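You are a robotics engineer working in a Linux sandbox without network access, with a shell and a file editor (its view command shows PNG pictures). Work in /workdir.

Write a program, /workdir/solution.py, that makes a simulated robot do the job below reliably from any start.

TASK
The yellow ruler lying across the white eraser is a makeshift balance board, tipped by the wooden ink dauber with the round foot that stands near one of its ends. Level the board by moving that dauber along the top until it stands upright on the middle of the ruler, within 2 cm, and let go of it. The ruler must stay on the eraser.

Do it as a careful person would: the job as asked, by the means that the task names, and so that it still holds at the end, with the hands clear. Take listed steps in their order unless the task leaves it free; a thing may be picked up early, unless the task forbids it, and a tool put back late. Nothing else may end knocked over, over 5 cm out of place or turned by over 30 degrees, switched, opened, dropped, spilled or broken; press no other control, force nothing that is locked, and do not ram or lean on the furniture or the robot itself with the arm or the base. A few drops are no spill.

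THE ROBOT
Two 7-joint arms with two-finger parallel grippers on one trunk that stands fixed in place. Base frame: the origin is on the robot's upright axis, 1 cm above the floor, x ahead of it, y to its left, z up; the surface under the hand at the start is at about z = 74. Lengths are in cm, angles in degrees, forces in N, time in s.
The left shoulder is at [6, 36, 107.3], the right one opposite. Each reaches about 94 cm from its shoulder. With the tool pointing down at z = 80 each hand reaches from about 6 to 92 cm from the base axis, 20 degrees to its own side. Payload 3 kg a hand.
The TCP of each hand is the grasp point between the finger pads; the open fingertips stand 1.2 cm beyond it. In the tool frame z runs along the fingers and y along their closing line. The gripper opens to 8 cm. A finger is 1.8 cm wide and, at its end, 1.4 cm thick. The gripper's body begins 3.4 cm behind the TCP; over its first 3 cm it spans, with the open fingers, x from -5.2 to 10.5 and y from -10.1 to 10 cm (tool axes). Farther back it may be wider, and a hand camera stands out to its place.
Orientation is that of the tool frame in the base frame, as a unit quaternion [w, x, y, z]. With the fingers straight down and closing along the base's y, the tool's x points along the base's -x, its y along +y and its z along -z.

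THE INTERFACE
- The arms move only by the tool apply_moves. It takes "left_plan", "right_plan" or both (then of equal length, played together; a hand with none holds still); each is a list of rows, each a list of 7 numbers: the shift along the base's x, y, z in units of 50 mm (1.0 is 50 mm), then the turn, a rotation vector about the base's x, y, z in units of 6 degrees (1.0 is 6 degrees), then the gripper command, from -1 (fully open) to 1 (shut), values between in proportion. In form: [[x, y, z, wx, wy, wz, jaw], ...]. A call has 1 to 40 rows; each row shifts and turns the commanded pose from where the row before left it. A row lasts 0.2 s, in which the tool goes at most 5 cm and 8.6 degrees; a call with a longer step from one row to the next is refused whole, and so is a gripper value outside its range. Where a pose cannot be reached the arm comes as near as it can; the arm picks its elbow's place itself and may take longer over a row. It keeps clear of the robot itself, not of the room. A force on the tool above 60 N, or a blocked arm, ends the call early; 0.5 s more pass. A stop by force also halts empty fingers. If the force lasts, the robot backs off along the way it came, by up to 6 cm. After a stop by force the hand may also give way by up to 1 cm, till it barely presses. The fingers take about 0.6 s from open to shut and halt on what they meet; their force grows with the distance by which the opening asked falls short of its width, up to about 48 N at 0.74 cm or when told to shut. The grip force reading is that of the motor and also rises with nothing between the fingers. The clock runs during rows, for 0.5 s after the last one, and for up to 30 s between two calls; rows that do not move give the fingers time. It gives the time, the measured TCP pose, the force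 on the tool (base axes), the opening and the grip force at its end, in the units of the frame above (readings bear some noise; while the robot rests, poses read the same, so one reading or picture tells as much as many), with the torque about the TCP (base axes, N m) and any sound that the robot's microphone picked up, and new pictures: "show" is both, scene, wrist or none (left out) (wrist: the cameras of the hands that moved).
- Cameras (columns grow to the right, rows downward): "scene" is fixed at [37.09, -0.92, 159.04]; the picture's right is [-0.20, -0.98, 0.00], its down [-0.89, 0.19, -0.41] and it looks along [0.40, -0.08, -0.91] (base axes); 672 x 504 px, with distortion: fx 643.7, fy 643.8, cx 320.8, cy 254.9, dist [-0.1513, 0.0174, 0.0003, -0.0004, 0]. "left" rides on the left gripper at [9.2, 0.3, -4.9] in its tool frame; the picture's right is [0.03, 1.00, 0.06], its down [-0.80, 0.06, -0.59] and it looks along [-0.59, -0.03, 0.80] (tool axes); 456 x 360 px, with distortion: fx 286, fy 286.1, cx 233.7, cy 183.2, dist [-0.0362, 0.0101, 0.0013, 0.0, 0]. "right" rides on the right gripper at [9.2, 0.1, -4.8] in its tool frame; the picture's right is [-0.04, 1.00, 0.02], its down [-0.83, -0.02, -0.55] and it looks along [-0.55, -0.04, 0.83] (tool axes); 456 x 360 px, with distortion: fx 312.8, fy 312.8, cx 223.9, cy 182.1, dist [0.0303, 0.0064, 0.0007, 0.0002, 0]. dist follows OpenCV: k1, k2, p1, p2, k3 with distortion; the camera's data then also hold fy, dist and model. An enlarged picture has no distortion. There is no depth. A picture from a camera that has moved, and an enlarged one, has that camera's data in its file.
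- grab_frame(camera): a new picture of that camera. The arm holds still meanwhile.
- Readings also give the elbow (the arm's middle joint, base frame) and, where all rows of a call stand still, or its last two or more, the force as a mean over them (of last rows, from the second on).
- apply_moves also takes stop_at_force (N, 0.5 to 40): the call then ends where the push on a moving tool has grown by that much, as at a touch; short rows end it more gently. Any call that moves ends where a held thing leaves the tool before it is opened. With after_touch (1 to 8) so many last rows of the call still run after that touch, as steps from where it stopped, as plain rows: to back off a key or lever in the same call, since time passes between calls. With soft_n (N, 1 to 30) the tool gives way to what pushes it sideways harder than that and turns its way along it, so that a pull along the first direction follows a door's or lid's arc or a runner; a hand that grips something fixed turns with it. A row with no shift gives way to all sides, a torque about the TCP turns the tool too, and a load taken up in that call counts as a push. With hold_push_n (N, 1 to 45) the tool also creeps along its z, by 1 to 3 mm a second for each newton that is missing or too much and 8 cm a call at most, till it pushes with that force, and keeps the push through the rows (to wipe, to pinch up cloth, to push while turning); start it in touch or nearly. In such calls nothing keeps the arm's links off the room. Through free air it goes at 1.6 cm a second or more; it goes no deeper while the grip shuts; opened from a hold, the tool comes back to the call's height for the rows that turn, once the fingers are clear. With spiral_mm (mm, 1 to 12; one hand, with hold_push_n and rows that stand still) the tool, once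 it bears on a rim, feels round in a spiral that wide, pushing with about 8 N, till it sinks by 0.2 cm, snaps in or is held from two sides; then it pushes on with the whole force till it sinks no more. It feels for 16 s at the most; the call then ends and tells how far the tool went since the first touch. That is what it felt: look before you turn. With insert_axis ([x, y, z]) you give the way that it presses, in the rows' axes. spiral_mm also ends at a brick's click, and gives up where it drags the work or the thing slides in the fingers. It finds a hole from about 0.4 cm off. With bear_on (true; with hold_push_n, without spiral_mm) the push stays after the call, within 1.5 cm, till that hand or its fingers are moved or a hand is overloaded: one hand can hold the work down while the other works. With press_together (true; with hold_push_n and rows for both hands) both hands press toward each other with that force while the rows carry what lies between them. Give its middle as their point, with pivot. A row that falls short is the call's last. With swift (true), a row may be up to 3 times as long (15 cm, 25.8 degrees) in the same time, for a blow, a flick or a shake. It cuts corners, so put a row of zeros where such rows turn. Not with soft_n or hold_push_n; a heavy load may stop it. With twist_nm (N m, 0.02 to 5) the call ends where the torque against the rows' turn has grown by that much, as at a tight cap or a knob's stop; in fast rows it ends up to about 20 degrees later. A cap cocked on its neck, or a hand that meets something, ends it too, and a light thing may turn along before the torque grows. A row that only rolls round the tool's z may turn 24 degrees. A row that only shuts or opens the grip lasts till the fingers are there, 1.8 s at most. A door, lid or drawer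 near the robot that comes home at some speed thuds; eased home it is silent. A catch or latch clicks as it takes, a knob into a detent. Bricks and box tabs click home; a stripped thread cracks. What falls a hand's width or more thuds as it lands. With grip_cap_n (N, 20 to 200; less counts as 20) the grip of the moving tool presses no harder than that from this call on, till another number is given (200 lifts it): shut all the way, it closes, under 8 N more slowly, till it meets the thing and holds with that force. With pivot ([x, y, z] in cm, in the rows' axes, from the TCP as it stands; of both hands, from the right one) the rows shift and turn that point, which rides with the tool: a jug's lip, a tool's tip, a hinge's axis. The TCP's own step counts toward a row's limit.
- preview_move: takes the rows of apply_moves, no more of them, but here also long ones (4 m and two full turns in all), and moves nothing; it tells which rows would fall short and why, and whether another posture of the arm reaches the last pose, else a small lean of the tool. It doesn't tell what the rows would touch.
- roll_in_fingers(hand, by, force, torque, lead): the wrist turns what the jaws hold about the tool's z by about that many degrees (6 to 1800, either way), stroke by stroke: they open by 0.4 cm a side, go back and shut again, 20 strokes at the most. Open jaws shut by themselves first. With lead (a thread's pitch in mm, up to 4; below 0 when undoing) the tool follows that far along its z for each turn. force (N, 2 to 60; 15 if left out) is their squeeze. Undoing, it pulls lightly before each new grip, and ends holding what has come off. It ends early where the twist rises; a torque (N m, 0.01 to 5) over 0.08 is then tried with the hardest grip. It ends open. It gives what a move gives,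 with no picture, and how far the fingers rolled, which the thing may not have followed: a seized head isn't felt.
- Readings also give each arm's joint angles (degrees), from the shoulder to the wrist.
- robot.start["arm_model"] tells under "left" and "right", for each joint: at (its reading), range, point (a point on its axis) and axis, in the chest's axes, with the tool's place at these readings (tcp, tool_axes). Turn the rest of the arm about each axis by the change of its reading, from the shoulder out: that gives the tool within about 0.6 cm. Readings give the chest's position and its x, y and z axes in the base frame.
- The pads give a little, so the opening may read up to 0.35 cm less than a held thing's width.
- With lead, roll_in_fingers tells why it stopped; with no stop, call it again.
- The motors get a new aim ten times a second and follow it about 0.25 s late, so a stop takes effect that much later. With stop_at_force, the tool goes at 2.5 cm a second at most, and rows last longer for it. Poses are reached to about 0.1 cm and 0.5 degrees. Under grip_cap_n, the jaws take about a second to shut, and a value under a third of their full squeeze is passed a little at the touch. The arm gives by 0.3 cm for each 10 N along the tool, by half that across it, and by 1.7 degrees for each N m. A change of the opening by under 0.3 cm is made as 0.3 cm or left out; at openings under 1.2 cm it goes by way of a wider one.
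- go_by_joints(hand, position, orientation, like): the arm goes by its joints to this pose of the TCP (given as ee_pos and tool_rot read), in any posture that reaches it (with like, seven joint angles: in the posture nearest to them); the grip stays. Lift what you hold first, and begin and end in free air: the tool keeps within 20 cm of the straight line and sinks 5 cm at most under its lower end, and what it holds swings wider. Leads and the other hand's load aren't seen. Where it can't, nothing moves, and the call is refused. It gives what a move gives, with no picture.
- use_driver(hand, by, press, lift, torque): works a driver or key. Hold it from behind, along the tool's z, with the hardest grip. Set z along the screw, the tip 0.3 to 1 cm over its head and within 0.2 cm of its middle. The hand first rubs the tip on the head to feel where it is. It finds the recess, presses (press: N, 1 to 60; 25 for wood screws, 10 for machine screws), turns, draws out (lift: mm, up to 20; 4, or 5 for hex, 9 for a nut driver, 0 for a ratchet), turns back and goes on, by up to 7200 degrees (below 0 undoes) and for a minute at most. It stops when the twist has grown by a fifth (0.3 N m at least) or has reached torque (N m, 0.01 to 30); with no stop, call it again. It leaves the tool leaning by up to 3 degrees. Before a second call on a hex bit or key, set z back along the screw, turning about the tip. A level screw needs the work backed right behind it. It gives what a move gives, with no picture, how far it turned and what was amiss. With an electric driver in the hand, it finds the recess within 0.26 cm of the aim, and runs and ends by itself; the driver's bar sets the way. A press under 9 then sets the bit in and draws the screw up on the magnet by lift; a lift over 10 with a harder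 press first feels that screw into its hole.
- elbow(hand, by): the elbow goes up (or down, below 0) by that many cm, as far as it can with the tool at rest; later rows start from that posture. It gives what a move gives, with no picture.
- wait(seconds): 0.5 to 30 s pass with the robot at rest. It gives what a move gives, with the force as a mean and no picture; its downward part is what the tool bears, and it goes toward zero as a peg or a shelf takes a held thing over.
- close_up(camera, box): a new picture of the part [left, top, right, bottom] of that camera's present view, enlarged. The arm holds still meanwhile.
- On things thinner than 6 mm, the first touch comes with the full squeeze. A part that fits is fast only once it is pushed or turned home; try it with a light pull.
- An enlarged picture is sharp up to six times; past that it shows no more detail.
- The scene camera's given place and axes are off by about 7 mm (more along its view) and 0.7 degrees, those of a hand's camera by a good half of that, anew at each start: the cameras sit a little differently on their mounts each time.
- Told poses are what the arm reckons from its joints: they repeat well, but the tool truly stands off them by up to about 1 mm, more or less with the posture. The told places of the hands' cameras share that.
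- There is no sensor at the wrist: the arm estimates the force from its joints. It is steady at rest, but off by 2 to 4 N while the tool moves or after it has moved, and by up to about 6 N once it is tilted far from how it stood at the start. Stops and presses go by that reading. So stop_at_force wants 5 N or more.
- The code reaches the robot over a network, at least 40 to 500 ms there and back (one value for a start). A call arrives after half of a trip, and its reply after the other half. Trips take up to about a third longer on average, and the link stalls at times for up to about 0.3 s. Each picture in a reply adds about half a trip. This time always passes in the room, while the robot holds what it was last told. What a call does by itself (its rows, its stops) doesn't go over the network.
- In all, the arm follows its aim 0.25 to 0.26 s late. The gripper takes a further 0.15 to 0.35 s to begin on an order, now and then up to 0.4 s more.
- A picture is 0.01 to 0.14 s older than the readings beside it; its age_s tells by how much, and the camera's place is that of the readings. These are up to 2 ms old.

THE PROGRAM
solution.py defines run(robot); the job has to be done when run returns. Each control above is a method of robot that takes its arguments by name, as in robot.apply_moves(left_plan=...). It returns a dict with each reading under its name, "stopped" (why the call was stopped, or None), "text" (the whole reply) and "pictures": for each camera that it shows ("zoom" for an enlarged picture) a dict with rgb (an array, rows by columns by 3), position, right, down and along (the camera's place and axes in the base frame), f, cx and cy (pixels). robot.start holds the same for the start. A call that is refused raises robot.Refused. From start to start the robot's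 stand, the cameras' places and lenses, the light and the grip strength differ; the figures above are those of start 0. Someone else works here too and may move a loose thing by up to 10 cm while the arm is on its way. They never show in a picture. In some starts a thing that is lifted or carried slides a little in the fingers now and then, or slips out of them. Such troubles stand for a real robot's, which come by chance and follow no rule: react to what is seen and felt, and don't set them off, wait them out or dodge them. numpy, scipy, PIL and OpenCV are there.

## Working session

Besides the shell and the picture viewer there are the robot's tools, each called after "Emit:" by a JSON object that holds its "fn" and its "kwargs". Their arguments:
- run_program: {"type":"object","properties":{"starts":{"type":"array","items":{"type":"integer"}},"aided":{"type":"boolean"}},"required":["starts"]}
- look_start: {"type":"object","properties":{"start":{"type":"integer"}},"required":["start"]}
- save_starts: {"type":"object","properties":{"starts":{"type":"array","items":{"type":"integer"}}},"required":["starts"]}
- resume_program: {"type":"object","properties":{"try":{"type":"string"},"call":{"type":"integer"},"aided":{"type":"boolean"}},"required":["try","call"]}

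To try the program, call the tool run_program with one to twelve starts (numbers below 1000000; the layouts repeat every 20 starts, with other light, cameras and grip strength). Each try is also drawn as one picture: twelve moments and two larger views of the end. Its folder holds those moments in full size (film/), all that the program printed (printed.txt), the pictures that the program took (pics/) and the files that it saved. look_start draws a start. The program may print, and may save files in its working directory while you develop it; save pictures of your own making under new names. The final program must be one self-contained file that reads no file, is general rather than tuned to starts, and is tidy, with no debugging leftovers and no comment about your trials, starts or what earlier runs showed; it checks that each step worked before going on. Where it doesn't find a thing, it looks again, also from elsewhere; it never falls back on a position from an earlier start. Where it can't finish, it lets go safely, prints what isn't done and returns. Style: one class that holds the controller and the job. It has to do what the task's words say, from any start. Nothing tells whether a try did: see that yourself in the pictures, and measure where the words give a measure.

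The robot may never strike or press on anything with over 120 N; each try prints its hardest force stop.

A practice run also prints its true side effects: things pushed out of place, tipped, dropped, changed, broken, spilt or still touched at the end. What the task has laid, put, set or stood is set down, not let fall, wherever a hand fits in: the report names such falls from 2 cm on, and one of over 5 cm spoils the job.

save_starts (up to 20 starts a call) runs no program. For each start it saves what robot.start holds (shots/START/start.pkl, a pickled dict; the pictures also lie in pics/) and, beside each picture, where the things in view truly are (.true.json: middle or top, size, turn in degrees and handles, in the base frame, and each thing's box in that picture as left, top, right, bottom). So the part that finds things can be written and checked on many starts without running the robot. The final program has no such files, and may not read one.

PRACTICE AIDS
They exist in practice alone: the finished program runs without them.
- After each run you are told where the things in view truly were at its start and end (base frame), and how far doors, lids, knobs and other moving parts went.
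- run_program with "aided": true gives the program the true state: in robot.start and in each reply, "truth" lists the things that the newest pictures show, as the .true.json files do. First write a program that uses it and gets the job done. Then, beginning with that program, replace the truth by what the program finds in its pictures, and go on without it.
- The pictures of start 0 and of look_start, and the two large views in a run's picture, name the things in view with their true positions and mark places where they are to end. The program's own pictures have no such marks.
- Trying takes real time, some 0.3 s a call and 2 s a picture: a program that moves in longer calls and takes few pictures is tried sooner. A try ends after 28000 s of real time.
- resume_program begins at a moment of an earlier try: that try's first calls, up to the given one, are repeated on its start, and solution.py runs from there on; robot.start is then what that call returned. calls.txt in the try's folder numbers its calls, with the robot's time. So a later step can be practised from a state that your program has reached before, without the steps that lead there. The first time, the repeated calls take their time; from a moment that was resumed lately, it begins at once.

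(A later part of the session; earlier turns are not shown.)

Emit:
{"fn": "run_program", "kwargs": {"starts": [1,2,3,6,7,9,13,18], "aided": true}}

```text
start 1: the program ran to its end; ended at 41 s after 17 calls; force stops 0; side effects: none; picture: runs/003_start1/film.png
truly, at the start (base frame, cm): ink dauber middle [69.3, -12.2, 79.6], turned -92.0 degrees; ruler middle [70.2, 0.3, 77.1], turned -94.0 degrees; eraser middle [70.2, 0.3, 76.3], turned -4.0 degrees; wooden plaque middle [81.0, -32.7, 76.0], turned -101.0 degrees; crumpled green paper ball middle [80.0, 39.4, 77.1], turned -114.0 degrees; cotton swab middle [94.4, 20.8, 79.6], turned -73.0 degrees; cotton swab middle [94.8, 20.3, 79.5], turned -156.0 degrees; cotton swab middle [95.1, 20.9, 79.6], turned -130.0 degrees; cotton swab middle [95.3, 20.5, 79.3], turned -90.0 degrees; cotton swab middle [95.3, 20.8, 79.3], turned -116.0 degrees; cotton swab middle [95.5, 20.9, 79.6], turned -144.0 degrees; bone folder middle [92.9, -24.9, 76.1], turned 7.0 degrees; red paper vase middle [95.1, 20.7, 78.0], turned -106.0 degrees; wooden plaque middle [80.4, -49.1, 76.0], turned -97.0 degrees; lilac blossom paper middle [95.9, 8.5, 75.9], its own corners [[100.1, 15.8, 75.8], [99.0, 0.8, 75.8], [99.0, 0.8, 75.8], [100.0, 15.8, 75.8]], 51% lying open
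truly, at the end (base frame, cm): ink dauber middle [70.2, 0.2, 80.4], turned -92.0 degrees; ruler middle [70.2, 0.3, 77.0], turned -94.0 degrees; eraser middle [70.2, 0.3, 76.3], turned -4.0 degrees; crumpled green paper ball middle [80.0, 39.4, 77.1], turned -114.0 degrees; lilac blossom paper middle [95.9, 8.5, 75.9], its own corners [[100.1, 15.8, 75.8], [99.0, 0.8, 75.8], [99.0, 0.8, 75.8], [100.0, 15.8, 75.8]], 51% lying open; wooden plaque middle [81.0, -32.7, 76.0], turned -101.0 degrees; bone folder middle [92.9, -24.9, 76.1], turned 7.0 degrees
70.2, 0.3, 76.3], -4.0, 0, [75.8, 76.9]]
   err [-0.1  -0.02 -0.04] [ 0.2   0.14 -0.04]
slide8 24.8 None [[69.71, -7.69, 82.37], [-0.7, -1.6, -0.3], 2.25, 16.5]
      ink dauber [[69.7, -7.7, 80.3], -93.0, 1, [77.0, 83.5]]
      ruler [[70.2, 0.3, 77.0], -94.0, 1, [76.5, 77.6]]
      eraser [[70.2, 0.3, 76.3], -4.0, 0, [75.8, 76.9]]
   err [ 0.07 -0.01  0.02] [-0.31 -0.27  0.  ]
slide3 28.1 None [[69.92, -3.19, 82.49], [0.8, -0.4, -0.9], 2.25, 16.7]
      ink dauber [[69.9, -3.3, 80.4], -93.0, 1, [77.1, 83.7]]
      ruler [[70.2, 0.3, 77.0], -94.0, 0, [76.9, 77.2]]
      eraser [[70.2, 0.3, 76.3], -4.0, 0, [75.8, 76.9]]
   err [-0.04  0.   -0.06] [0.15 0.05 0.05]
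slide2 29.9 None [[70.0, -2.19, 82.58], [1.4, -0.8, -0.5], 2.25, 16.9]
      ink dauber [[70.0, -2.2, 80.5], -93.0, 0, [77.2, 83.8]]
      ruler [[70.2, 0.3, 77.0], -94.0, 0, [76.9, 77.2]]
      eraser [[70.2, 0.3, 76.3], -4.0, 0, [75.8, 76.9]]
   err [-0.03  0.    0.03] [-0.3   0.07  0.  ]
slide0 32.1 None [[70.27, 0.33, 82.56], [0.7, 0.7, -1.1], 2.25, 17.4]
      ink dauber [[70.3, 0.3, 80.5], -93.0, 1, [77.2, 83.7]]
      ruler [[70.2, 0.3, 77.0], -94.0, 0, [76.9, 77.2]]
      eraser [[70.2, 0.3, 76.3], -4.0, 0, [75.8, 76.9]]
   err [0.07 0.03 0.01] [0.14 0.06 0.16]
down 34.1 stopped in row 6 (right hand): the force on the tool changed by as much as was asked; the commanded pose now lies on the row's line, as far along as the tool got [[70.22, 0.31, 82.52], [0.9, 0.4, 0.3], 2.25, 16.9]
      ink dauber [[70.2, 0.3, 80.4], -92.0, 1, [77.1, 83.7]]
      ruler [[70.2, 0.3, 77.0], -94.0, 0, [76.9, 77.2]]
      eraser [[70.2, 0.3, 76.3], -4.0, 0, [75.8, 76.9]]
   err [0.02 0.01 0.27] [ 0.06  0.06 -0.19]
open 36.5 None [[70.21, 0.32, 82.51], [1.0, 0.5, -0.5], 7.99, 0.1]
      ink dauber [[70.2, 0.2, 80.4], -92.0, 0, [77.2, 83.7]]
      ruler [[70.2, 0.3, 77.0], -94.0, 0, [76.9, 77.2]]
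      eraser [[70.2, 0.3, 76.3], -4.0, 0, [75.8, 76.9]]
up 38.3 None [[69.18, 0.37, 87.07], [0.8, 0.4, -0.8], 7.99, 0.1]
      ink dauber [[70.2, 0.2, 80.4], -92.0, 0, [77.2, 83.7]]
      ruler [[70.2, 0.3, 77.0], -94.0, 0, [76.9, 77.2]]
      eraser [[70.2, 0.3, 76.3], -4.0, 0, [75.8, 76.9]]
   err [ 0.02 -0.   -0.07] [ 0.06  0.06 -0.19]
over2 40.4 None [[60.91, -0.78, 97.54], [0.3, 0.0, -0.1], 7.99, 0.0]
      ink dauber [[70.2, 0.2, 80.4], -92.0, 0, [77.2, 83.7]]
      ruler [[70.2, 0.3, 77.0], -94.0, 0, [76.9, 77.2]]
      eraser [[70.2, 0.3, 76.3], -4.0, 0, [75.8, 76.9]]
   err [0.05 0.02 0.01] [-0.24 -0.22  0.24]

start 2: the program ran to its end; ended at 42 s after 17 calls; force stops 0; side effects: none; picture: runs/003_start2/film.png
truly, at the start (base frame, cm): ink dauber middle [69.8, -3.2, 78.2], turned -86.0 degrees; ruler middle [69.2, 9.5, 75.8], turned -87.0 degrees; eraser middle [69.2, 9.5, 75.0], turned 3.0 degrees; wooden plaque middle [85.1, -22.3, 74.6], turned -139.0 degrees; crumpled green paper ball middle [81.6, 53.7, 75.7], turned -104.0 degrees; lilac blossom paper middle [93.7, 20.9, 74.6], its own corners [[96.9, 28.5, 74.5], [97.7, 13.6, 74.5], [97.7, 13.6, 74.5], [96.9, 28.5, 74.5]], 51% lying open; wooden plaque middle [85.4, -39.0, 74.6], turned -106.0 degrees
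truly, at the end (base frame, cm): ink dauber middle [69.4, 9.4, 79.1], turned -85.0 degrees; ruler middle [69.2, 9.5, 75.7], turned -87.0 degrees; eraser middle [69.2, 9.5, 75.0], turned 3.0 degrees; lilac blossom paper middle [93.7, 20.9, 74.6], its own corners [[96.9, 28.5, 74.5], [97.7, 13.6, 74.5], [97.7, 13.6, 74.5], [96.9, 28.5, 74.5]], 51% lying open; bone folder middle [92.1, -12.3, 74.7], turned -27.0 degrees; wooden plaque middle [85.4, -39.0, 74.6], turned -106.0 degrees
truly, parts that move: ink pad lid turns from 0 (shut) to 120 (open) degrees: -0 at the start, -0 to -0 on the way, -0 at the end
.7]]
      eraser [[69.2, 9.5, 75.0], 3.0, 0, [74.4, 75.5]]
   err [ 0.05 -0.05  0.01] [ 0.15  0.07 -0.31]
slide8 25.7 None [[69.6, 1.53, 80.94], [0.4, 0.7, 0.1], 2.27, 15.0]
      ink dauber [[69.7, 1.5, 78.8], -86.0, 0, [75.6, 82.1]]
      ruler [[69.2, 9.5, 75.7], -87.0, 2, [74.9, 76.5]]
      eraser [[69.2, 9.5, 75.0], 3.0, 0, [74.4, 75.5]]
   err [-0.02  0.02 -0.01] [-0.51 -0.07  0.18]
slide3 28.9 None [[69.49, 6.05, 81.15], [0.7, 0.3, 0.8], 2.27, 15.0]
      ink dauber [[69.6, 6.0, 79.0], -85.0, 1, [75.8, 82.3]]
      ruler [[69.2, 9.5, 75.7], -87.0, 2, [75.0, 76.4]]
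      eraser [[69.2, 9.5, 75.0], 3.0, 0, [74.4, 75.5]]
   err [0.11 0.05 0.  ] [ 0.33  0.3  -0.19]
slide2 30.7 None [[69.35, 6.99, 81.2], [0.5, 0.2, 0.8], 2.27, 15.4]
      ink dauber [[69.4, 7.0, 79.1], -86.0, 1, [75.8, 82.4]]
      ruler [[69.2, 9.5, 75.7], -87.0, 0, [75.5, 75.8]]
      eraser [[69.2, 9.5, 75.0], 3.0, 0, [74.4, 75.5]]
   err [ 0.02 -0.01 -0.05] [ 0.17 -0.29  0.37]
slide0 33.1 None [[69.17, 9.53, 81.32], [1.1, -0.5, 0.5], 2.27, 14.9]
      ink dauber [[69.3, 9.5, 79.2], -85.0, 1, [75.9, 82.5]]
      ruler [[69.2, 9.5, 75.7], -87.0, 0, [75.5, 75.8]]
      eraser [[69.2, 9.5, 75.0], 3.0, 0, [74.4, 75.5]]
   err [-0.03  0.03  0.07] [-0.12  0.06 -0.24]
down 35.4 stopped in row 6 (left hand): the force on the tool changed by as much as was asked; the commanded pose now lies on the row's line, as far along as the tool got [[69.3, 9.46, 81.16], [0.4, -0.1, 1.8], 2.27, 15.3]
      ink dauber [[69.4, 9.4, 79.1], -85.0, 0, [75.8, 82.3]]
      ruler [[69.2, 9.5, 75.7], -87.0, 0, [75.5, 75.8]]
      eraser [[69.2, 9.5, 75.0], 3.0, 0, [74.4, 75.5]]
   err [ 0.1  -0.04  0.31] [-0.12  0.06 -0.24]
open 37.9 None [[69.3, 9.46, 81.17], [0.5, -0.1, 1.0], 8.0, 0.0]
      ink dauber [[69.4, 9.4, 79.1], -85.0, 0, [75.8, 82.3]]
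      ruler [[69.2, 9.5, 75.7], -87.0, 0, [75.5, 75.8]]
      eraser [[69.2, 9.5, 75.0], 3.0, 0, [74.4, 75.5]]
up 39.9 None [[68.14, 9.48, 85.69], [0.3, -0.4, 0.4], 8.0, 0.1]
      ink dauber [[69.4, 9.4, 79.1], -85.0, 0, [75.8, 82.3]]
      ruler [[69.2, 9.5, 75.7], -87.0, 0, [75.5, 75.8]]
      eraser [[69.2, 9.5, 75.0], 3.0, 0, [74.4, 75.5]]
   err [-0.02  0.03 -0.05] [-0.12  0.06 -0.24]
over2 42.0 None [[60.37, 9.51, 96.42], [-0.8, 1.0, 0.3], 8.0, 0.0]
      ink dauber [[69.4, 9.4, 79.1], -85.0, 0, [75.8, 82.3]]
      ruler [[69.2, 9.5, 75.7], -87.0, 0, [75.5, 75.8]]
      eraser [[69.2, 9.5, 75.0], 3.0, 0, [74.4, 75.5]]
   err [-0.02 -0.05 -0.05] [0.34 0.01 0.36]

start 3: the program ran to its end; ended at 35 s after 17 calls; force stops 0; side effects: none; picture: runs/003_start3/film.png
truly, at the start (base frame, cm): ink dauber middle [67.7, -13.8, 78.8], turned -94.0 degrees; ruler middle [69.2, -1.2, 76.4], turned -97.0 degrees; crumpled green paper ball middle [82.2, 35.0, 76.3], turned -152.0 degrees; wooden plaque middle [76.9, -32.9, 75.2], turned -55.0 degrees; bone folder middle [83.1, -19.5, 75.3], turned -66.0 degrees; wooden plaque middle [76.8, -50.3, 75.2], turned -102.0 degrees; eraser middle [69.2, -1.2, 75.6], turned -7.0 degrees; cotton swab middle [98.3, 25.9, 78.9], turned -58.0 degrees; cotton swab middle [98.3, 26.3, 78.5], turned -83.0 degrees; cotton swab middle [98.5, 26.2, 78.5], turned -127.0 degrees; cotton swab middle [98.6, 27.0, 78.5], turned -174.0 degrees; cotton swab middle [98.6, 26.8, 78.5], turned -56.0 degrees; cotton swab middle [98.6, 25.7, 78.4], turned -166.0 degrees; cotton swab middle [98.7, 25.6, 78.5], turned -114.0 degrees; cotton swab middle [98.9, 26.2, 78.5], turned -140.0 degrees; cotton swab middle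 [99.0, 25.8, 78.3], turned -100.0 degrees
truly, at the end (base frame, cm): ink dauber middle [69.3, -1.1, 79.7], turned -94.0 degrees; ruler middle [69.2, -1.2, 76.3], turned -97.0 degrees; eraser middle [69.2, -1.2, 75.6], turned -7.0 degrees; bone folder middle [83.1, -19.5, 75.3], turned -66.0 degrees; crumpled green paper ball middle [82.2, 35.0, 76.3], turned -152.0 degrees; wooden plaque middle [76.9, -32.9, 75.2], turned -55.0 degrees; lilac blossom paper middle [95.3, 5.8, 75.2], its own corners [[99.7, 12.8, 75.1], [98.0, -2.1, 75.1], [98.0, -2.1, 75.1], [99.7, 12.8, 75.1]], 51% lying open
truly, parts that move: ink pad lid turns from 0 (shut) to 120 (open) degrees: -0 at the start, -0 to -0 on the way, -0 at the end
76.1]]
   err [ 0.02 -0.02 -0.03] [-0.01  0.16  0.05]
slide8 20.7 None [[68.23, -9.17, 81.56], [1.7, 0.4, -1.7], 2.23, 19.6]
      ink dauber [[68.3, -9.2, 79.4], -94.0, 1, [76.2, 82.7]]
      ruler [[69.2, -1.2, 76.3], -97.0, 2, [75.5, 77.1]]
      eraser [[69.2, -1.2, 75.6], -7.0, 0, [75.0, 76.1]]
   err [ 0.   -0.03  0.01] [ 0.09 -0.16 -0.3 ]
slide3 23.7 None [[68.7, -4.63, 81.77], [0.8, -0.2, -1.5], 2.23, 19.7]
      ink dauber [[68.8, -4.7, 79.6], -94.0, 1, [76.4, 82.9]]
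      ruler [[69.2, -1.2, 76.3], -97.0, 1, [75.8, 76.8]]
      eraser [[69.2, -1.2, 75.6], -7.0, 0, [75.0, 76.1]]
   err [-0.07  0.04  0.02] [ 0.03 -0.16  0.27]
slide2 25.1 None [[68.98, -3.74, 81.76], [1.0, -1.4, 1.0], 2.23, 19.3]
      ink dauber [[69.1, -3.8, 79.6], -94.0, 0, [76.4, 82.9]]
      ruler [[69.2, -1.2, 76.3], -97.0, 1, [75.8, 76.7]]
      eraser [[69.2, -1.2, 75.6], -7.0, 0, [75.0, 76.1]]
   err [ 0.08 -0.06  0.11] [-0.35  0.21 -0.24]
slide0 27.3 None [[69.22, -1.26, 81.78], [0.8, -1.2, 3.6], 2.23, 19.3]
      ink dauber [[69.3, -1.3, 79.6], -94.0, 0, [76.4, 82.9]]
      ruler [[69.2, -1.2, 76.2], -97.0, 0, [76.1, 76.4]]
      eraser [[69.2, -1.2, 75.6], -7.0, 0, [75.0, 76.1]]
   err [ 0.02 -0.06  0.13] [-0.03  0.07 -0.09]
down 29.2 stopped in row 6 (right hand): the force on the tool changed by as much as was asked; the commanded pose now lies on the row's line, as far along as the tool got [[69.27, -1.07, 81.77], [1.8, -1.2, 0.1], 2.23, 20.5]
      ink dauber [[69.4, -1.1, 79.7], -94.0, 0, [76.4, 82.9]]
      ruler [[69.2, -1.2, 76.3], -97.0, 0, [76.1, 76.5]]
      eraser [[69.2, -1.2, 75.6], -7.0, 0, [75.0, 76.1]]
   err [0.07 0.13 0.32] [ 0.14 -0.04  0.4 ]
open 31.5 None [[69.26, -1.07, 81.76], [2.0, -1.0, -0.9], 8.0, 0.1]
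      ink dauber [[69.3, -1.1, 79.7], -94.0, 0, [76.4, 82.9]]
      ruler [[69.2, -1.2, 76.3], -97.0, 0, [76.1, 76.4]]
      eraser [[69.2, -1.2, 75.6], -7.0, 0, [75.0, 76.1]]
up 33.1 None [[68.16, -1.05, 86.29], [0.9, 0.2, -1.8], 8.0, 0.0]
      ink dauber [[69.3, -1.1, 79.7], -94.0, 0, [76.4, 82.9]]
      ruler [[69.2, -1.2, 76.3], -97.0, 0, [76.1, 76.4]]
      eraser [[69.2, -1.2, 75.6], -7.0, 0, [75.0, 76.1]]
   err [-0.01  0.02 -0.05] [ 0.1   0.07 -0.19]
over2 34.9 None [[60.09, -1.67, 96.88], [0.7, -0.8, -1.4], 8.0, 0.1]
      ink dauber [[69.3, -1.1, 79.7], -94.0, 0, [76.4, 82.9]]
      ruler [[69.2, -1.2, 76.3], -97.0, 0, [76.1, 76.4]]
      eraser [[69.2, -1.2, 75.6], -7.0, 0, [75.0, 76.1]]
   err [ 0.01 -0.01  0.04] [-0.13 -0.22  0.22]

start 6: the program ran to its end; ended at 37 s after 17 calls; force stops 0; side effects: none; picture: runs/003_start6/film.png
truly, at the start (base frame, cm): ink dauber middle [70.2, -6.8, 78.6], turned -88.0 degrees; ruler middle [70.1, 6.2, 76.2], turned -90.0 degrees; eraser middle [70.1, 6.2, 75.4], turned 0.0 degrees; wooden plaque middle [81.5, -42.6, 75.0], turned -80.0 degrees; wooden plaque middle [88.5, -23.1, 75.0], turned -86.0 degrees; bone folder middle [91.0, -11.3, 75.1], turned -55.0 degrees; crumpled green paper ball middle [83.4, 41.0, 76.1], turned -101.0 degrees; crumpled pink paper ball middle [80.6, -53.7, 76.3], turned -40.0 degrees; lilac blossom paper middle [95.2, 16.2, 75.0], its own corners [[98.8, 23.7, 74.8], [98.8, 8.7, 74.8], [98.8, 8.7, 74.9], [98.8, 23.7, 74.9]], 51% lying open; ink pad lid middle [98.1, -36.2, 76.4], turned to -0.0 degrees (shut 0.0, open 120.0); ink pad middle [98.2, -36.4, 75.4], turned -145.0 degrees
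truly, at the end (base frame, cm): ink dauber middle [70.2, 6.1, 79.5], turned -88.0 degrees; ruler middle [70.1, 6.2, 76.1], turned -90.0 degrees; eraser middle [70.1, 6.2, 75.4], turned 0.0 degrees; lilac blossom paper middle [95.2, 16.2, 75.0], its own corners [[98.8, 23.7, 74.8], [98.8, 8.7, 74.8], [98.8, 8.7, 74.9], [98.8, 23.7, 74.9]], 51% lying open; bone folder middle [91.0, -11.3, 75.1], turned -55.0 degrees; crumpled green paper ball middle [83.4, 41.0, 76.1], turned -101.0 degrees
truly, parts that move: ink pad lid turns from 0 (shut) to 120 (open) degrees: -0 at the start, -0 to -0 on the way, -0 at the end
r [[70.1, 6.2, 75.4], 0.0, 0, [74.8, 75.9]]
   err [-0.03  0.06 -0.04] [ 0.01 -0.06  0.24]
slide8 22.6 None [[70.09, -1.92, 81.33], [-1.7, -0.6, 0.7], 2.25, 16.4]
      ink dauber [[70.1, -1.9, 79.2], -88.0, 0, [75.9, 82.5]]
      ruler [[70.1, 6.2, 76.1], -90.0, 3, [75.3, 76.9]]
      eraser [[70.1, 6.2, 75.4], 0.0, 0, [74.8, 75.9]]
   err [-0.01 -0.12 -0.02] [-0.23 -0.07 -0.02]
slide3 26.0 None [[70.07, 2.72, 81.57], [-1.7, -0.1, 1.0], 2.25, 16.2]
      ink dauber [[70.1, 2.7, 79.5], -88.0, 1, [76.2, 82.7]]
      ruler [[70.1, 6.2, 76.1], -90.0, 1, [75.7, 76.4]]
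      eraser [[70.1, 6.2, 75.4], 0.0, 0, [74.8, 75.9]]
   err [-0.03  0.02  0.02] [0.46 0.05 0.05]
slide2 27.4 None [[70.12, 3.74, 81.64], [-1.4, -1.2, -0.2], 2.25, 16.6]
      ink dauber [[70.2, 3.7, 79.5], -88.0, 0, [76.3, 82.8]]
      ruler [[70.1, 6.2, 76.1], -90.0, 0, [75.9, 76.2]]
      eraser [[70.1, 6.2, 75.4], 0.0, 0, [74.8, 75.9]]
   err [ 0.02  0.04 -0.01] [-0.24  0.06  0.09]
slide0 29.4 None [[70.11, 6.14, 81.64], [-0.6, -0.6, -0.6], 2.25, 16.9]
      ink dauber [[70.2, 6.1, 79.5], -88.0, 0, [76.2, 82.8]]
      ruler [[70.1, 6.2, 76.1], -90.0, 0, [75.9, 76.2]]
      eraser [[70.1, 6.2, 75.4], 0.0, 0, [74.8, 75.9]]
   err [ 0.01 -0.06 -0.01] [-0.24  0.06  0.09]
down 31.1 stopped in row 5 (right hand): the force on the tool changed by as much as was asked; the commanded pose now lies on the row's line, as far along as the tool got [[70.17, 6.21, 81.6], [-1.2, -0.8, 0.2], 2.25, 16.2]
      ink dauber [[70.2, 6.2, 79.5], -88.0, 1, [76.2, 82.7]]
      ruler [[70.1, 6.2, 76.1], -90.0, 0, [75.9, 76.2]]
      eraser [[70.1, 6.2, 75.4], 0.0, 0, [74.8, 75.9]]
   err [0.07 0.01 0.35] [ 0.34 -0.07  0.04]
open 33.5 None [[70.16, 6.21, 81.59], [-1.3, -0.6, -0.5], 8.0, 0.0]
      ink dauber [[70.2, 6.1, 79.5], -88.0, 0, [76.2, 82.7]]
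      ruler [[70.1, 6.2, 76.1], -90.0, 0, [75.9, 76.2]]
      eraser [[70.1, 6.2, 75.4], 0.0, 0, [74.8, 75.9]]
up 35.2 None [[69.08, 6.17, 86.15], [-1.1, 0.1, 0.4], 8.0, 0.1]
      ink dauber [[70.2, 6.1, 79.5], -88.0, 0, [76.2, 82.7]]
      ruler [[70.1, 6.2, 76.1], -90.0, 0, [75.9, 76.2]]
      eraser [[70.1, 6.2, 75.4], 0.0, 0, [74.8, 75.9]]
   err [ 0.02 -0.03  0.01] [-0.35  0.17  0.08]
over2 37.0 None [[61.8, 8.31, 97.2], [-0.6, 0.4, 0.0], 8.0, 0.1]
      ink dauber [[70.2, 6.1, 79.5], -88.0, 0, [76.2, 82.7]]
      ruler [[70.1, 6.2, 76.1], -90.0, 0, [75.9, 76.2]]
      eraser [[70.1, 6.2, 75.4], 0.0, 0, [74.8, 75.9]]
   err [-0.03  0.03 -0.02] [ 0.23 -0.11 -0.  ]

start 7: the program ran to its end; ended at 37 s after 17 calls; force stops 0; side effects: none; picture: runs/003_start7/film.png
truly, at the start (base frame, cm): ink dauber middle [71.0, -9.3, 79.1], turned -89.0 degrees; ruler middle [70.9, 3.1, 76.6], turned -89.0 degrees; wooden plaque middle [83.0, -26.7, 75.5], turned -87.0 degrees; eraser middle [70.9, 3.1, 75.8], turned 1.0 degrees; wooden plaque middle [84.3, -44.2, 75.5], turned -115.0 degrees; crumpled green paper ball middle [81.3, 38.4, 76.6], turned -83.0 degrees; bone folder middle [96.1, -17.0, 75.6], turned -30.0 degrees
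truly, at the end (base frame, cm): ink dauber middle [70.9, 2.8, 79.9], turned -91.0 degrees; ruler middle [70.9, 3.1, 76.5], turned -89.0 degrees; eraser middle [70.9, 3.1, 75.8], turned 1.0 degrees; crumpled green paper ball middle [81.3, 38.4, 76.6], turned -83.0 degrees; lilac blossom paper middle [95.8, 13.3, 75.4], its own corners [[99.4, 20.9, 75.3], [99.5, 5.9, 75.3], [99.5, 5.9, 75.3], [99.3, 20.9, 75.3]], 51% lying open; wooden plaque middle [83.0, -26.7, 75.5], turned -87.0 degrees; bone folder middle [96.1, -17.0, 75.6], turned -30.0 degrees; cotton swab middle [96.2, 28.4, 79.3], turned -106.0 degrees; cotton swab middle [96.8, 27.8, 79.3], turned -14.0 degrees; cotton swab middle [96.5, 28.4, 79.3], turned 13.0 degrees; cotton swab middle [97.3, 27.7, 79.8], turned 11.0 degrees; cotton swab middle [97.0, 28.0, 79.3], turned -58.0 degrees; cotton swab middle [97.3, 27.8, 79.4], turned 58.0 degrees
, [0.9, -0.6, -0.1], 2.26, 17.4]
      ink dauber [[71.0, -9.3, 79.3], -89.0, 3, [76.0, 82.6]]
      ruler [[70.9, 3.1, 76.6], -89.0, 3, [75.6, 77.6]]
      eraser [[70.9, 3.1, 75.8], 1.0, 0, [75.3, 76.4]]
   err [-0.01 -0.   -0.03] [0.13 0.09 0.1 ]
slide8 22.1 None [[71.02, -4.9, 81.78], [0.1, 2.7, -1.5], 2.26, 17.6]
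      ink dauber [[71.1, -4.9, 79.7], -89.0, 1, [76.4, 82.9]]
      ruler [[70.9, 3.1, 76.6], -89.0, 3, [75.7, 77.4]]
      eraser [[70.9, 3.1, 75.8], 1.0, 0, [75.3, 76.4]]
   err [-0.02 -0.   -0.07] [-0.21  0.17 -0.29]
slide3 25.2 None [[70.92, -0.4, 82.11], [1.8, -0.3, -2.2], 2.26, 17.1]
      ink dauber [[70.9, -0.4, 80.0], -89.0, 1, [76.7, 83.3]]
      ruler [[70.9, 3.1, 76.5], -89.0, 0, [76.4, 76.7]]
      eraser [[70.9, 3.1, 75.8], 1.0, 0, [75.3, 76.4]]
   err [-0.04 -0.    0.06] [ 0.1  -0.18  0.09]
slide2 26.8 None [[70.97, 0.62, 82.04], [1.9, -0.4, -1.1], 2.26, 17.9]
      ink dauber [[71.0, 0.6, 79.9], -89.0, 1, [76.7, 83.2]]
      ruler [[70.9, 3.1, 76.5], -89.0, 0, [76.4, 76.7]]
      eraser [[70.9, 3.1, 75.8], 1.0, 0, [75.3, 76.4]]
   err [ 0.03  0.02 -0.01] [-0.02 -0.18  0.08]
slide0 28.9 None [[70.89, 3.11, 82.06], [1.6, 1.5, -1.1], 2.26, 17.8]
      ink dauber [[70.9, 3.0, 80.0], -91.0, 4, [76.6, 83.3]]
      ruler [[70.9, 3.1, 76.5], -89.0, 0, [76.4, 76.7]]
      eraser [[70.9, 3.1, 75.8], 1.0, 0, [75.3, 76.4]]
   err [-0.01  0.01  0.01] [-0.15  0.4   0.18]
down 30.7 None [[70.92, 3.12, 82.04], [0.8, 1.8, 3.4], 2.26, 17.1]
      ink dauber [[70.9, 3.0, 80.0], -91.0, 4, [76.6, 83.3]]
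      ruler [[70.9, 3.1, 76.5], -89.0, 0, [76.4, 76.7]]
      eraser [[70.9, 3.1, 75.8], 1.0, 0, [75.3, 76.4]]
   err [0.02 0.02 0.29] [-0.08  0.06 -0.39]
open 33.5 None [[70.92, 3.1, 82.04], [0.4, 1.8, -1.0], 8.0, 0.2]
      ink dauber [[70.9, 2.8, 79.9], -91.0, 0, [76.7, 83.2]]
      ruler [[70.9, 3.1, 76.5], -89.0, 0, [76.4, 76.7]]
      eraser [[70.9, 3.1, 75.8], 1.0, 0, [75.3, 76.4]]
up 35.2 None [[69.8, 3.07, 86.28], [-0.8, -0.4, -3.2], 8.0, 0.0]
      ink dauber [[70.9, 2.8, 79.9], -91.0, 0, [76.7, 83.2]]
      ruler [[70.9, 3.1, 76.5], -89.0, 0, [76.4, 76.7]]
      eraser [[70.9, 3.1, 75.8], 1.0, 0, [75.3, 76.4]]
   err [-0.06 -0.01 -0.36] [ 0.43 -0.18  0.24]
over2 37.1 None [[65.21, 2.87, 98.56], [0.1, 1.9, -0.1], 8.0, 0.0]
      ink dauber [[70.9, 2.8, 79.9], -91.0, 0, [76.7, 83.2]]
      ruler [[70.9, 3.1, 76.5], -89.0, 0, [76.4, 76.7]]
      eraser [[70.9, 3.1, 75.8], 1.0, 0, [75.3, 76.4]]
   err [-0.01  0.06  0.05] [-0.23  0.11 -0.03]

start 9: the program ran to its end; ended at 36 s after 17 calls; force stops 0; side effects: none; picture: runs/003_start9/film.png
truly, at the start (base frame, cm): ink dauber middle [73.7, -4.1, 79.2], turned -86.0 degrees; ruler middle [73.2, 8.9, 76.8], turned -88.0 degrees; wooden plaque middle [88.3, -39.7, 75.6], turned -43.0 degrees; wooden plaque middle [89.5, -17.6, 75.6], turned -101.0 degrees; eraser middle [73.2, 8.9, 76.0], turned 2.0 degrees
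truly, at the end (base frame, cm): ink dauber middle [73.2, 8.8, 80.1], turned -86.0 degrees; ruler middle [73.2, 8.9, 76.7], turned -88.0 degrees; eraser middle [73.2, 8.9, 76.0], turned 2.0 degrees; bone folder middle [96.4, -4.0, 75.7], turned 40.0 degrees; lilac blossom paper middle [97.9, 19.7, 75.6], its own corners [[101.3, 27.3, 75.5], [101.8, 12.3, 75.5], [101.8, 12.3, 75.5], [101.3, 27.3, 75.5]], 51% lying open; wooden plaque middle [89.5, -17.6, 75.6], turned -101.0 degrees
truly, parts that move: ink pad lid turns from 0 (shut) to 120 (open) degrees: -0 at the start, -0 to -0 on the way, -0 at the end
[75.7, 77.7]]
      eraser [[73.2, 8.9, 76.0], 2.0, 0, [75.4, 76.5]]
   err [0.05 0.01 0.09] [-0.21  0.02 -0.09]
slide8 22.4 None [[73.39, 0.88, 81.88], [1.2, 0.5, 1.3], 2.26, 17.6]
      ink dauber [[73.3, 0.9, 79.7], -86.0, 0, [76.5, 83.0]]
      ruler [[73.2, 8.9, 76.7], -88.0, 4, [75.6, 77.9]]
      eraser [[73.2, 8.9, 76.0], 2.0, 0, [75.4, 76.5]]
   err [-0.09 -0.02 -0.07] [0.09 0.06 0.05]
slide3 25.4 None [[73.33, 5.41, 82.18], [-1.2, 0.9, 1.5], 2.26, 17.7]
      ink dauber [[73.3, 5.4, 80.0], -86.0, 0, [76.8, 83.3]]
      ruler [[73.2, 8.9, 76.7], -88.0, 2, [76.1, 77.3]]
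      eraser [[73.2, 8.9, 76.0], 2.0, 0, [75.4, 76.5]]
   err [0.01 0.01 0.03] [0.09 0.06 0.05]
slide2 27.0 None [[73.27, 6.41, 82.23], [-0.2, 2.6, 3.2], 2.26, 18.1]
      ink dauber [[73.2, 6.4, 80.1], -86.0, 0, [76.8, 83.3]]
      ruler [[73.2, 8.9, 76.7], -88.0, 1, [76.4, 77.0]]
      eraser [[73.2, 8.9, 76.0], 2.0, 0, [75.4, 76.5]]
   err [-0.02  0.01  0.18] [0.09 0.06 0.05]
slide0 29.0 None [[73.31, 8.84, 82.21], [0.1, 0.4, 7.8], 2.26, 17.3]
      ink dauber [[73.2, 8.8, 80.0], -86.0, 0, [76.8, 83.3]]
      ruler [[73.2, 8.9, 76.7], -88.0, 0, [76.5, 76.8]]
      eraser [[73.2, 8.9, 76.0], 2.0, 0, [75.4, 76.5]]
   err [ 0.11 -0.06  0.16] [-0.03 -0.18  0.15]
down 30.6 stopped in row 4 (left hand): the force on the tool changed by as much as was asked; the commanded pose now lies on the row's line, as far along as the tool got [[73.27, 8.89, 82.2], [1.7, 0.6, 4.2], 2.25, 17.2]
      ink dauber [[73.2, 8.9, 80.1], -86.0, 0, [76.8, 83.3]]
      ruler [[73.2, 8.9, 76.7], -88.0, 0, [76.5, 76.8]]
      eraser [[73.2, 8.9, 76.0], 2.0, 0, [75.4, 76.5]]
   err [ 0.07 -0.01  0.35] [-0.04 -0.05  0.15]
open 32.8 None [[73.34, 8.8, 82.16], [0.8, 1.0, 2.8], 8.0, 0.1]
      ink dauber [[73.2, 8.8, 80.1], -86.0, 0, [76.8, 83.3]]
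      ruler [[73.2, 8.9, 76.7], -88.0, 0, [76.5, 76.8]]
      eraser [[73.2, 8.9, 76.0], 2.0, 0, [75.4, 76.5]]
up 34.4 None [[72.16, 8.89, 86.75], [2.5, 0.2, 2.5], 8.0, 0.2]
      ink dauber [[73.2, 8.8, 80.1], -86.0, 0, [76.8, 83.3]]
      ruler [[73.2, 8.9, 76.7], -88.0, 0, [76.5, 76.8]]
      eraser [[73.2, 8.9, 76.0], 2.0, 0, [75.4, 76.5]]
   err [-0.    0.03  0.01] [ 0.02  0.06 -0.42]
over2 36.1 None [[66.68, 10.03, 98.89], [0.5, 1.9, 1.7], 8.0, 0.1]
      ink dauber [[73.2, 8.8, 80.1], -86.0, 0, [76.8, 83.3]]
      ruler [[73.2, 8.9, 76.7], -88.0, 0, [76.5, 76.8]]
      eraser [[73.2, 8.9, 76.0], 2.0, 0, [75.4, 76.5]]
   err [ 0.02 -0.03 -0.01] [-0.23 -0.    0.17]

start 13: the program ran to its end; ended at 43 s after 17 calls; force stops 0; side effects: none; picture: runs/003_start13/film.png
truly, at the start (base frame, cm): ink dauber middle [73.4, -1.1, 78.0], turned -84.0 degrees; ruler middle [72.3, 12.0, 75.6], turned -86.0 degrees; eraser middle [72.3, 12.0, 74.8], turned 4.0 degrees; wooden plaque middle [86.0, -22.1, 74.5], turned -142.0 degrees; wooden plaque middle [92.5, -37.8, 74.5], turned -132.0 degrees; crumpled green paper ball middle [79.1, 57.5, 75.6], turned -78.0 degrees; bone folder middle [93.7, -12.0, 74.6], turned -51.0 degrees; crumpled pink paper ball middle [88.0, -51.8, 75.7], turned -144.0 degrees
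truly, at the end (base frame, cm): ink dauber middle [72.3, 12.0, 78.9], turned -84.0 degrees; ruler middle [72.3, 12.0, 75.5], turned -86.0 degrees; eraser middle [72.3, 12.0, 74.8], turned 4.0 degrees; lilac blossom paper middle [96.6, 23.9, 74.4], its own corners [[99.6, 31.7, 74.3], [100.7, 16.7, 74.3], [100.7, 16.7, 74.3], [99.6, 31.7, 74.3]], 51% lying open; bone folder middle [93.7, -12.0, 74.6], turned -51.0 degrees
truly, parts that move: ink pad lid turns from 0 (shut) to 120 (open) degrees: -0 at the start, -0 to -0 on the way, -0 at the end
, 18.3]
      ink dauber [[73.4, -1.1, 78.3], -84.0, 5, [74.9, 81.7]]
      ruler [[72.3, 12.0, 75.6], -86.0, 3, [74.6, 76.5]]
      eraser [[72.3, 12.0, 74.8], 4.0, 0, [74.3, 75.4]]
   err [ 0.03 -0.02  0.02] [ 0.13 -0.24 -0.14]
slide8 25.4 None [[72.86, 4.04, 80.79], [0.1, -1.1, 0.3], 2.26, 17.5]
      ink dauber [[72.8, 4.1, 78.7], -85.0, 1, [75.5, 82.0]]
      ruler [[72.3, 12.0, 75.5], -86.0, 1, [75.0, 76.0]]
      eraser [[72.3, 12.0, 74.8], 4.0, 0, [74.3, 75.4]]
   err [ 0.    0.02 -0.06] [-0.28  0.05  0.05]
slide3 28.8 None [[72.51, 8.53, 81.07], [1.7, -0.1, 0.1], 2.26, 18.4]
      ink dauber [[72.5, 8.5, 79.0], -85.0, 1, [75.7, 82.3]]
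      ruler [[72.3, 12.0, 75.5], -86.0, 0, [75.4, 75.7]]
      eraser [[72.3, 12.0, 74.8], 4.0, 0, [74.3, 75.4]]
   err [-0.03  0.02  0.02] [ 0.41 -0.04  0.12]
slide2 30.6 None [[72.46, 9.53, 81.02], [-0.1, -1.5, -0.5], 2.26, 18.2]
      ink dauber [[72.4, 9.5, 79.0], -85.0, 1, [75.7, 82.2]]
      ruler [[72.3, 12.0, 75.5], -86.0, 0, [75.4, 75.7]]
      eraser [[72.3, 12.0, 74.8], 4.0, 0, [74.3, 75.4]]
   err [-0.01  0.02 -0.03] [-0.04 -0.28  0.08]
slide0 33.1 None [[72.34, 11.92, 81.06], [0.9, 0.2, 1.3], 2.26, 17.9]
      ink dauber [[72.3, 11.9, 79.0], -85.0, 1, [75.7, 82.3]]
      ruler [[72.3, 12.0, 75.5], -86.0, 0, [75.4, 75.7]]
      eraser [[72.3, 12.0, 74.8], 4.0, 0, [74.3, 75.4]]
   err [ 0.04 -0.08  0.01] [-0.29  0.16  0.17]
down 35.5 None [[72.3, 12.01, 80.95], [0.7, 0.5, 4.7], 2.26, 17.7]
      ink dauber [[72.3, 12.0, 78.9], -84.0, 1, [75.6, 82.2]]
      ruler [[72.3, 12.0, 75.5], -86.0, 0, [75.3, 75.7]]
      eraser [[72.3, 12.0, 74.8], 4.0, 0, [74.3, 75.4]]
   err [0.   0.01 0.2 ] [ 0.21  0.54 -0.36]
open 38.2 None [[72.33, 12.01, 80.76], [1.4, 1.7, 1.4], 8.0, 0.0]
      ink dauber [[72.3, 12.0, 78.9], -84.0, 0, [75.7, 82.2]]
      ruler [[72.3, 12.0, 75.5], -86.0, 0, [75.4, 75.7]]
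      eraser [[72.3, 12.0, 74.8], 4.0, 0, [74.3, 75.4]]
up 40.4 None [[71.2, 11.97, 85.63], [-0.2, -0.6, 0.5], 8.0, 0.1]
      ink dauber [[72.3, 12.0, 78.9], -84.0, 0, [75.7, 82.2]]
      ruler [[72.3, 12.0, 75.5], -86.0, 0, [75.4, 75.7]]
      eraser [[72.3, 12.0, 74.8], 4.0, 0, [74.3, 75.4]]
   err [-0.06  0.04 -0.01] [-0.18  0.17  0.18]
over2 42.7 None [[61.54, 11.08, 94.86], [-0.5, -0.5, -0.6], 8.0, 0.0]
      ink dauber [[72.3, 12.0, 78.9], -84.0, 0, [75.7, 82.2]]
      ruler [[72.3, 12.0, 75.5], -86.0, 0, [75.4, 75.7]]
      eraser [[72.3, 12.0, 74.8], 4.0, 0, [74.3, 75.4]]
   err [-0.06 -0.05  0.04] [0.11 0.12 0.1 ]

start 18: the program ran to its end; ended at 39 s after 17 calls; force stops 0; side effects: none; picture: runs/003_start18/film.png
truly, at the start (base frame, cm): ink dauber middle [71.9, -7.3, 77.9], turned -90.0 degrees; ruler middle [72.0, 5.0, 75.4], turned -90.0 degrees; eraser middle [72.0, 5.1, 74.6], turned 0.0 degrees; wooden plaque middle [85.1, -28.2, 74.3], turned -79.0 degrees; crumpled green paper ball middle [82.3, 49.9, 75.4], turned -145.0 degrees; lilac blossom paper middle [97.1, 15.0, 74.2], its own corners [[100.7, 22.5, 74.1], [100.7, 7.5, 74.1], [100.7, 7.5, 74.1], [100.7, 22.5, 74.1]], 51% lying open; cotton swab middle [97.0, 36.2, 78.0], turned -52.0 degrees; bone folder middle [88.6, -11.2, 74.4], turned -24.0 degrees; cotton swab middle [97.4, 36.0, 77.7], turned -107.0 degrees; cotton swab middle [97.2, 37.2, 77.6], turned -50.0 degrees; cotton swab middle [97.1, 37.5, 77.6], turned -168.0 degrees; cotton swab middle [97.6, 36.4, 77.6], turned -89.0 degrees; cotton swab middle [97.6, 36.7, 77.6], turned -134.0 degrees; cotton swab middle [97.8, 36.5, 77.3], turned -119.0 degrees; cotton swab middle [98.0, 36.6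, 77.6], turned -148.0 degrees; cotton swab middle [98.1, 36.4, 77.7], turned -104.0 degrees
truly, at the end (base frame, cm): ink dauber middle [72.1, 3.7, 78.7], turned -91.0 degrees; ruler middle [72.0, 5.1, 75.3], turned -90.0 degrees; eraser middle [72.0, 5.1, 74.6], turned 0.0 degrees; bone folder middle [88.6, -11.2, 74.4], turned -24.0 degrees; crumpled green paper ball middle [82.3, 49.9, 75.4], turned -145.0 degrees; lilac blossom paper middle [97.1, 15.0, 74.2], its own corners [[100.7, 22.5, 74.1], [100.7, 7.5, 74.1], [100.7, 7.5, 74.1], [100.7, 22.5, 74.1]], 51% lying open
truly, parts that move: ink pad lid turns from 0 (shut) to 120 (open) degrees: -0 at the start, -0 to -0 on the way, -0 at the end
r [[72.0, 5.1, 74.6], 0.0, 0, [74.0, 75.1]]
   err [ 0.02  0.05 -0.01] [ 0.14 -0.06  0.14]
slide8 24.2 None [[71.98, -3.06, 80.57], [1.7, -1.0, -0.6], 2.26, 16.5]
      ink dauber [[72.0, -3.1, 78.4], -91.0, 0, [75.1, 81.7]]
      ruler [[72.0, 5.1, 75.3], -90.0, 3, [74.4, 76.3]]
      eraser [[72.0, 5.1, 74.6], 0.0, 0, [74.0, 75.1]]
   err [-0.02 -0.06  0.02] [-0.02 -0.07  0.23]
slide3 27.4 None [[71.97, 1.53, 80.8], [1.4, -1.2, -0.4], 2.26, 15.8]
      ink dauber [[72.1, 1.5, 78.6], -90.0, 1, [75.4, 81.9]]
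      ruler [[72.0, 5.1, 75.4], -90.0, 4, [74.2, 76.5]]
      eraser [[72.0, 5.1, 74.6], 0.0, 0, [74.0, 75.2]]
   err [-0.03  0.03  0.05] [ 0.14 -0.18 -0.22]
slide2 28.9 None [[72.06, 2.55, 80.84], [2.2, -1.5, 0.1], 2.26, 15.9]
      ink dauber [[72.2, 2.5, 78.7], -91.0, 1, [75.4, 82.0]]
      ruler [[72.0, 5.1, 75.4], -90.0, 4, [74.1, 76.7]]
      eraser [[72.0, 5.1, 74.6], 0.0, 0, [74.0, 75.1]]
   err [0.06 0.05 0.09] [ 0.01  0.4  -0.11]
slide0 31.0 None [[72.05, 4.89, 80.88], [1.3, -3.3, 5.3], 2.23, 15.8]
      ink dauber [[72.1, 4.4, 78.9], -91.0, 11, [75.4, 82.4]]
      ruler [[72.0, 5.1, 75.3], -90.0, 0, [75.1, 75.4]]
      eraser [[72.0, 5.1, 74.6], 0.0, 0, [74.0, 75.1]]
   err [ 0.05 -0.11  0.13] [-0.13 -0.18  0.1 ]
down 32.8 stopped in row 5 (right hand): the force on the tool changed by as much as was asked; the commanded pose now lies on the row's line, as far along as the tool got [[72.0, 4.94, 80.88], [1.4, -0.6, 0.7], 2.23, 15.6]
      ink dauber [[72.1, 4.4, 78.9], -91.0, 12, [75.4, 82.4]]
      ruler [[72.0, 5.1, 75.3], -90.0, 0, [75.1, 75.4]]
      eraser [[72.0, 5.1, 74.6], 0.0, 0, [74.0, 75.1]]
   err [ 0.   -0.06  0.43] [-0.01 -0.07  0.11]
open 35.4 None [[72.0, 4.93, 80.85], [2.0, -0.5, -0.9], 8.0, 0.0]
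      ink dauber [[72.1, 3.7, 78.7], -91.0, 0, [75.5, 82.0]]
      ruler [[72.0, 5.1, 75.3], -90.0, 0, [75.1, 75.5]]
      eraser [[72.0, 5.1, 74.6], 0.0, 0, [74.1, 75.2]]
up 37.2 None [[70.91, 4.97, 85.41], [1.3, -0.4, -1.0], 8.0, 0.0]
      ink dauber [[72.1, 3.7, 78.7], -91.0, 0, [75.5, 82.0]]
      ruler [[72.0, 5.1, 75.3], -90.0, 0, [75.1, 75.5]]
      eraser [[72.0, 5.1, 74.6], 0.0, 0, [74.1, 75.2]]
   err [-0.05 -0.03  0.07] [-0.13 -0.07  0.1 ]
over2 39.1 None [[61.61, 4.58, 94.97], [1.7, -1.3, 0.3], 8.0, 0.0]
      ink dauber [[72.1, 3.7, 78.7], -91.0, 0, [75.5, 82.0]]
      ruler [[72.0, 5.1, 75.3], -90.0, 0, [75.1, 75.5]]
      eraser [[72.0, 5.1, 74.6], 0.0, 0, [74.1, 75.2]]
   err [ 0.04  0.01 -0.04] [ 0.23  0.11 -0.11]
```

```bash
cd /workdir && grep PRESS runs/003*/printed.txt; grep -h -A5 -E "^(yaw|above|at|over |idle)" runs/003*/printed.txt | grep err | awk '{print}' | python3 -c "
import sys,re
for i,l in enumerate(sys.stdin):
    v=[float(x) for x in re.findall(r'-?\d+\.\d*',l)]
    if max(map(abs,v[:3]))>.15: print(i,l.strip())"
python3 -c "
import pickle,glob,numpy as np
from PIL import Image
W=Image.new('RGB',(456*4,360*4))
for i,f in enumerate(sorted(glob.glob('runs/003*/log.pkl'))):
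    L=dict(pickle.load(open(f,'rb')))
    p=list(L['over' if i%2 else 'yaw+']['pictures'].values())[0]; rgb=p['rgb'].astype(float)
    b=rgb[...,2]; w=np.median(rgb[b>=np.percentile(b,50)],axis=0); q=rgb/w
    warm=(q[...,0]-q[...,2])/(q[...,0]+q[...,2]+.15)
    W.paste(Image.fromarray(p['rgb']).rotate(180),(456*(i%4),720*(i//4)))
    W.paste(Image.fromarray(np.clip(warm*400+40,0,255).astype('uint8')).rotate(180),(456*(i%4),720*(i//4)+360))
W.save('pics/w.png')
"
```

```text
runs/003_start1/printed.txt:PRESS 0.0
runs/003_start13/printed.txt:PRESS 0.0
runs/003_start18/printed.txt:PRESS 0.0
runs/003_start2/printed.txt:PRESS 0.1
runs/003_start3/printed.txt:PRESS -0.1
runs/003_start6/printed.txt:PRESS 0.1
runs/003_start7/printed.txt:PRESS 0.0
runs/003_start9/printed.txt:PRESS -0.1
```

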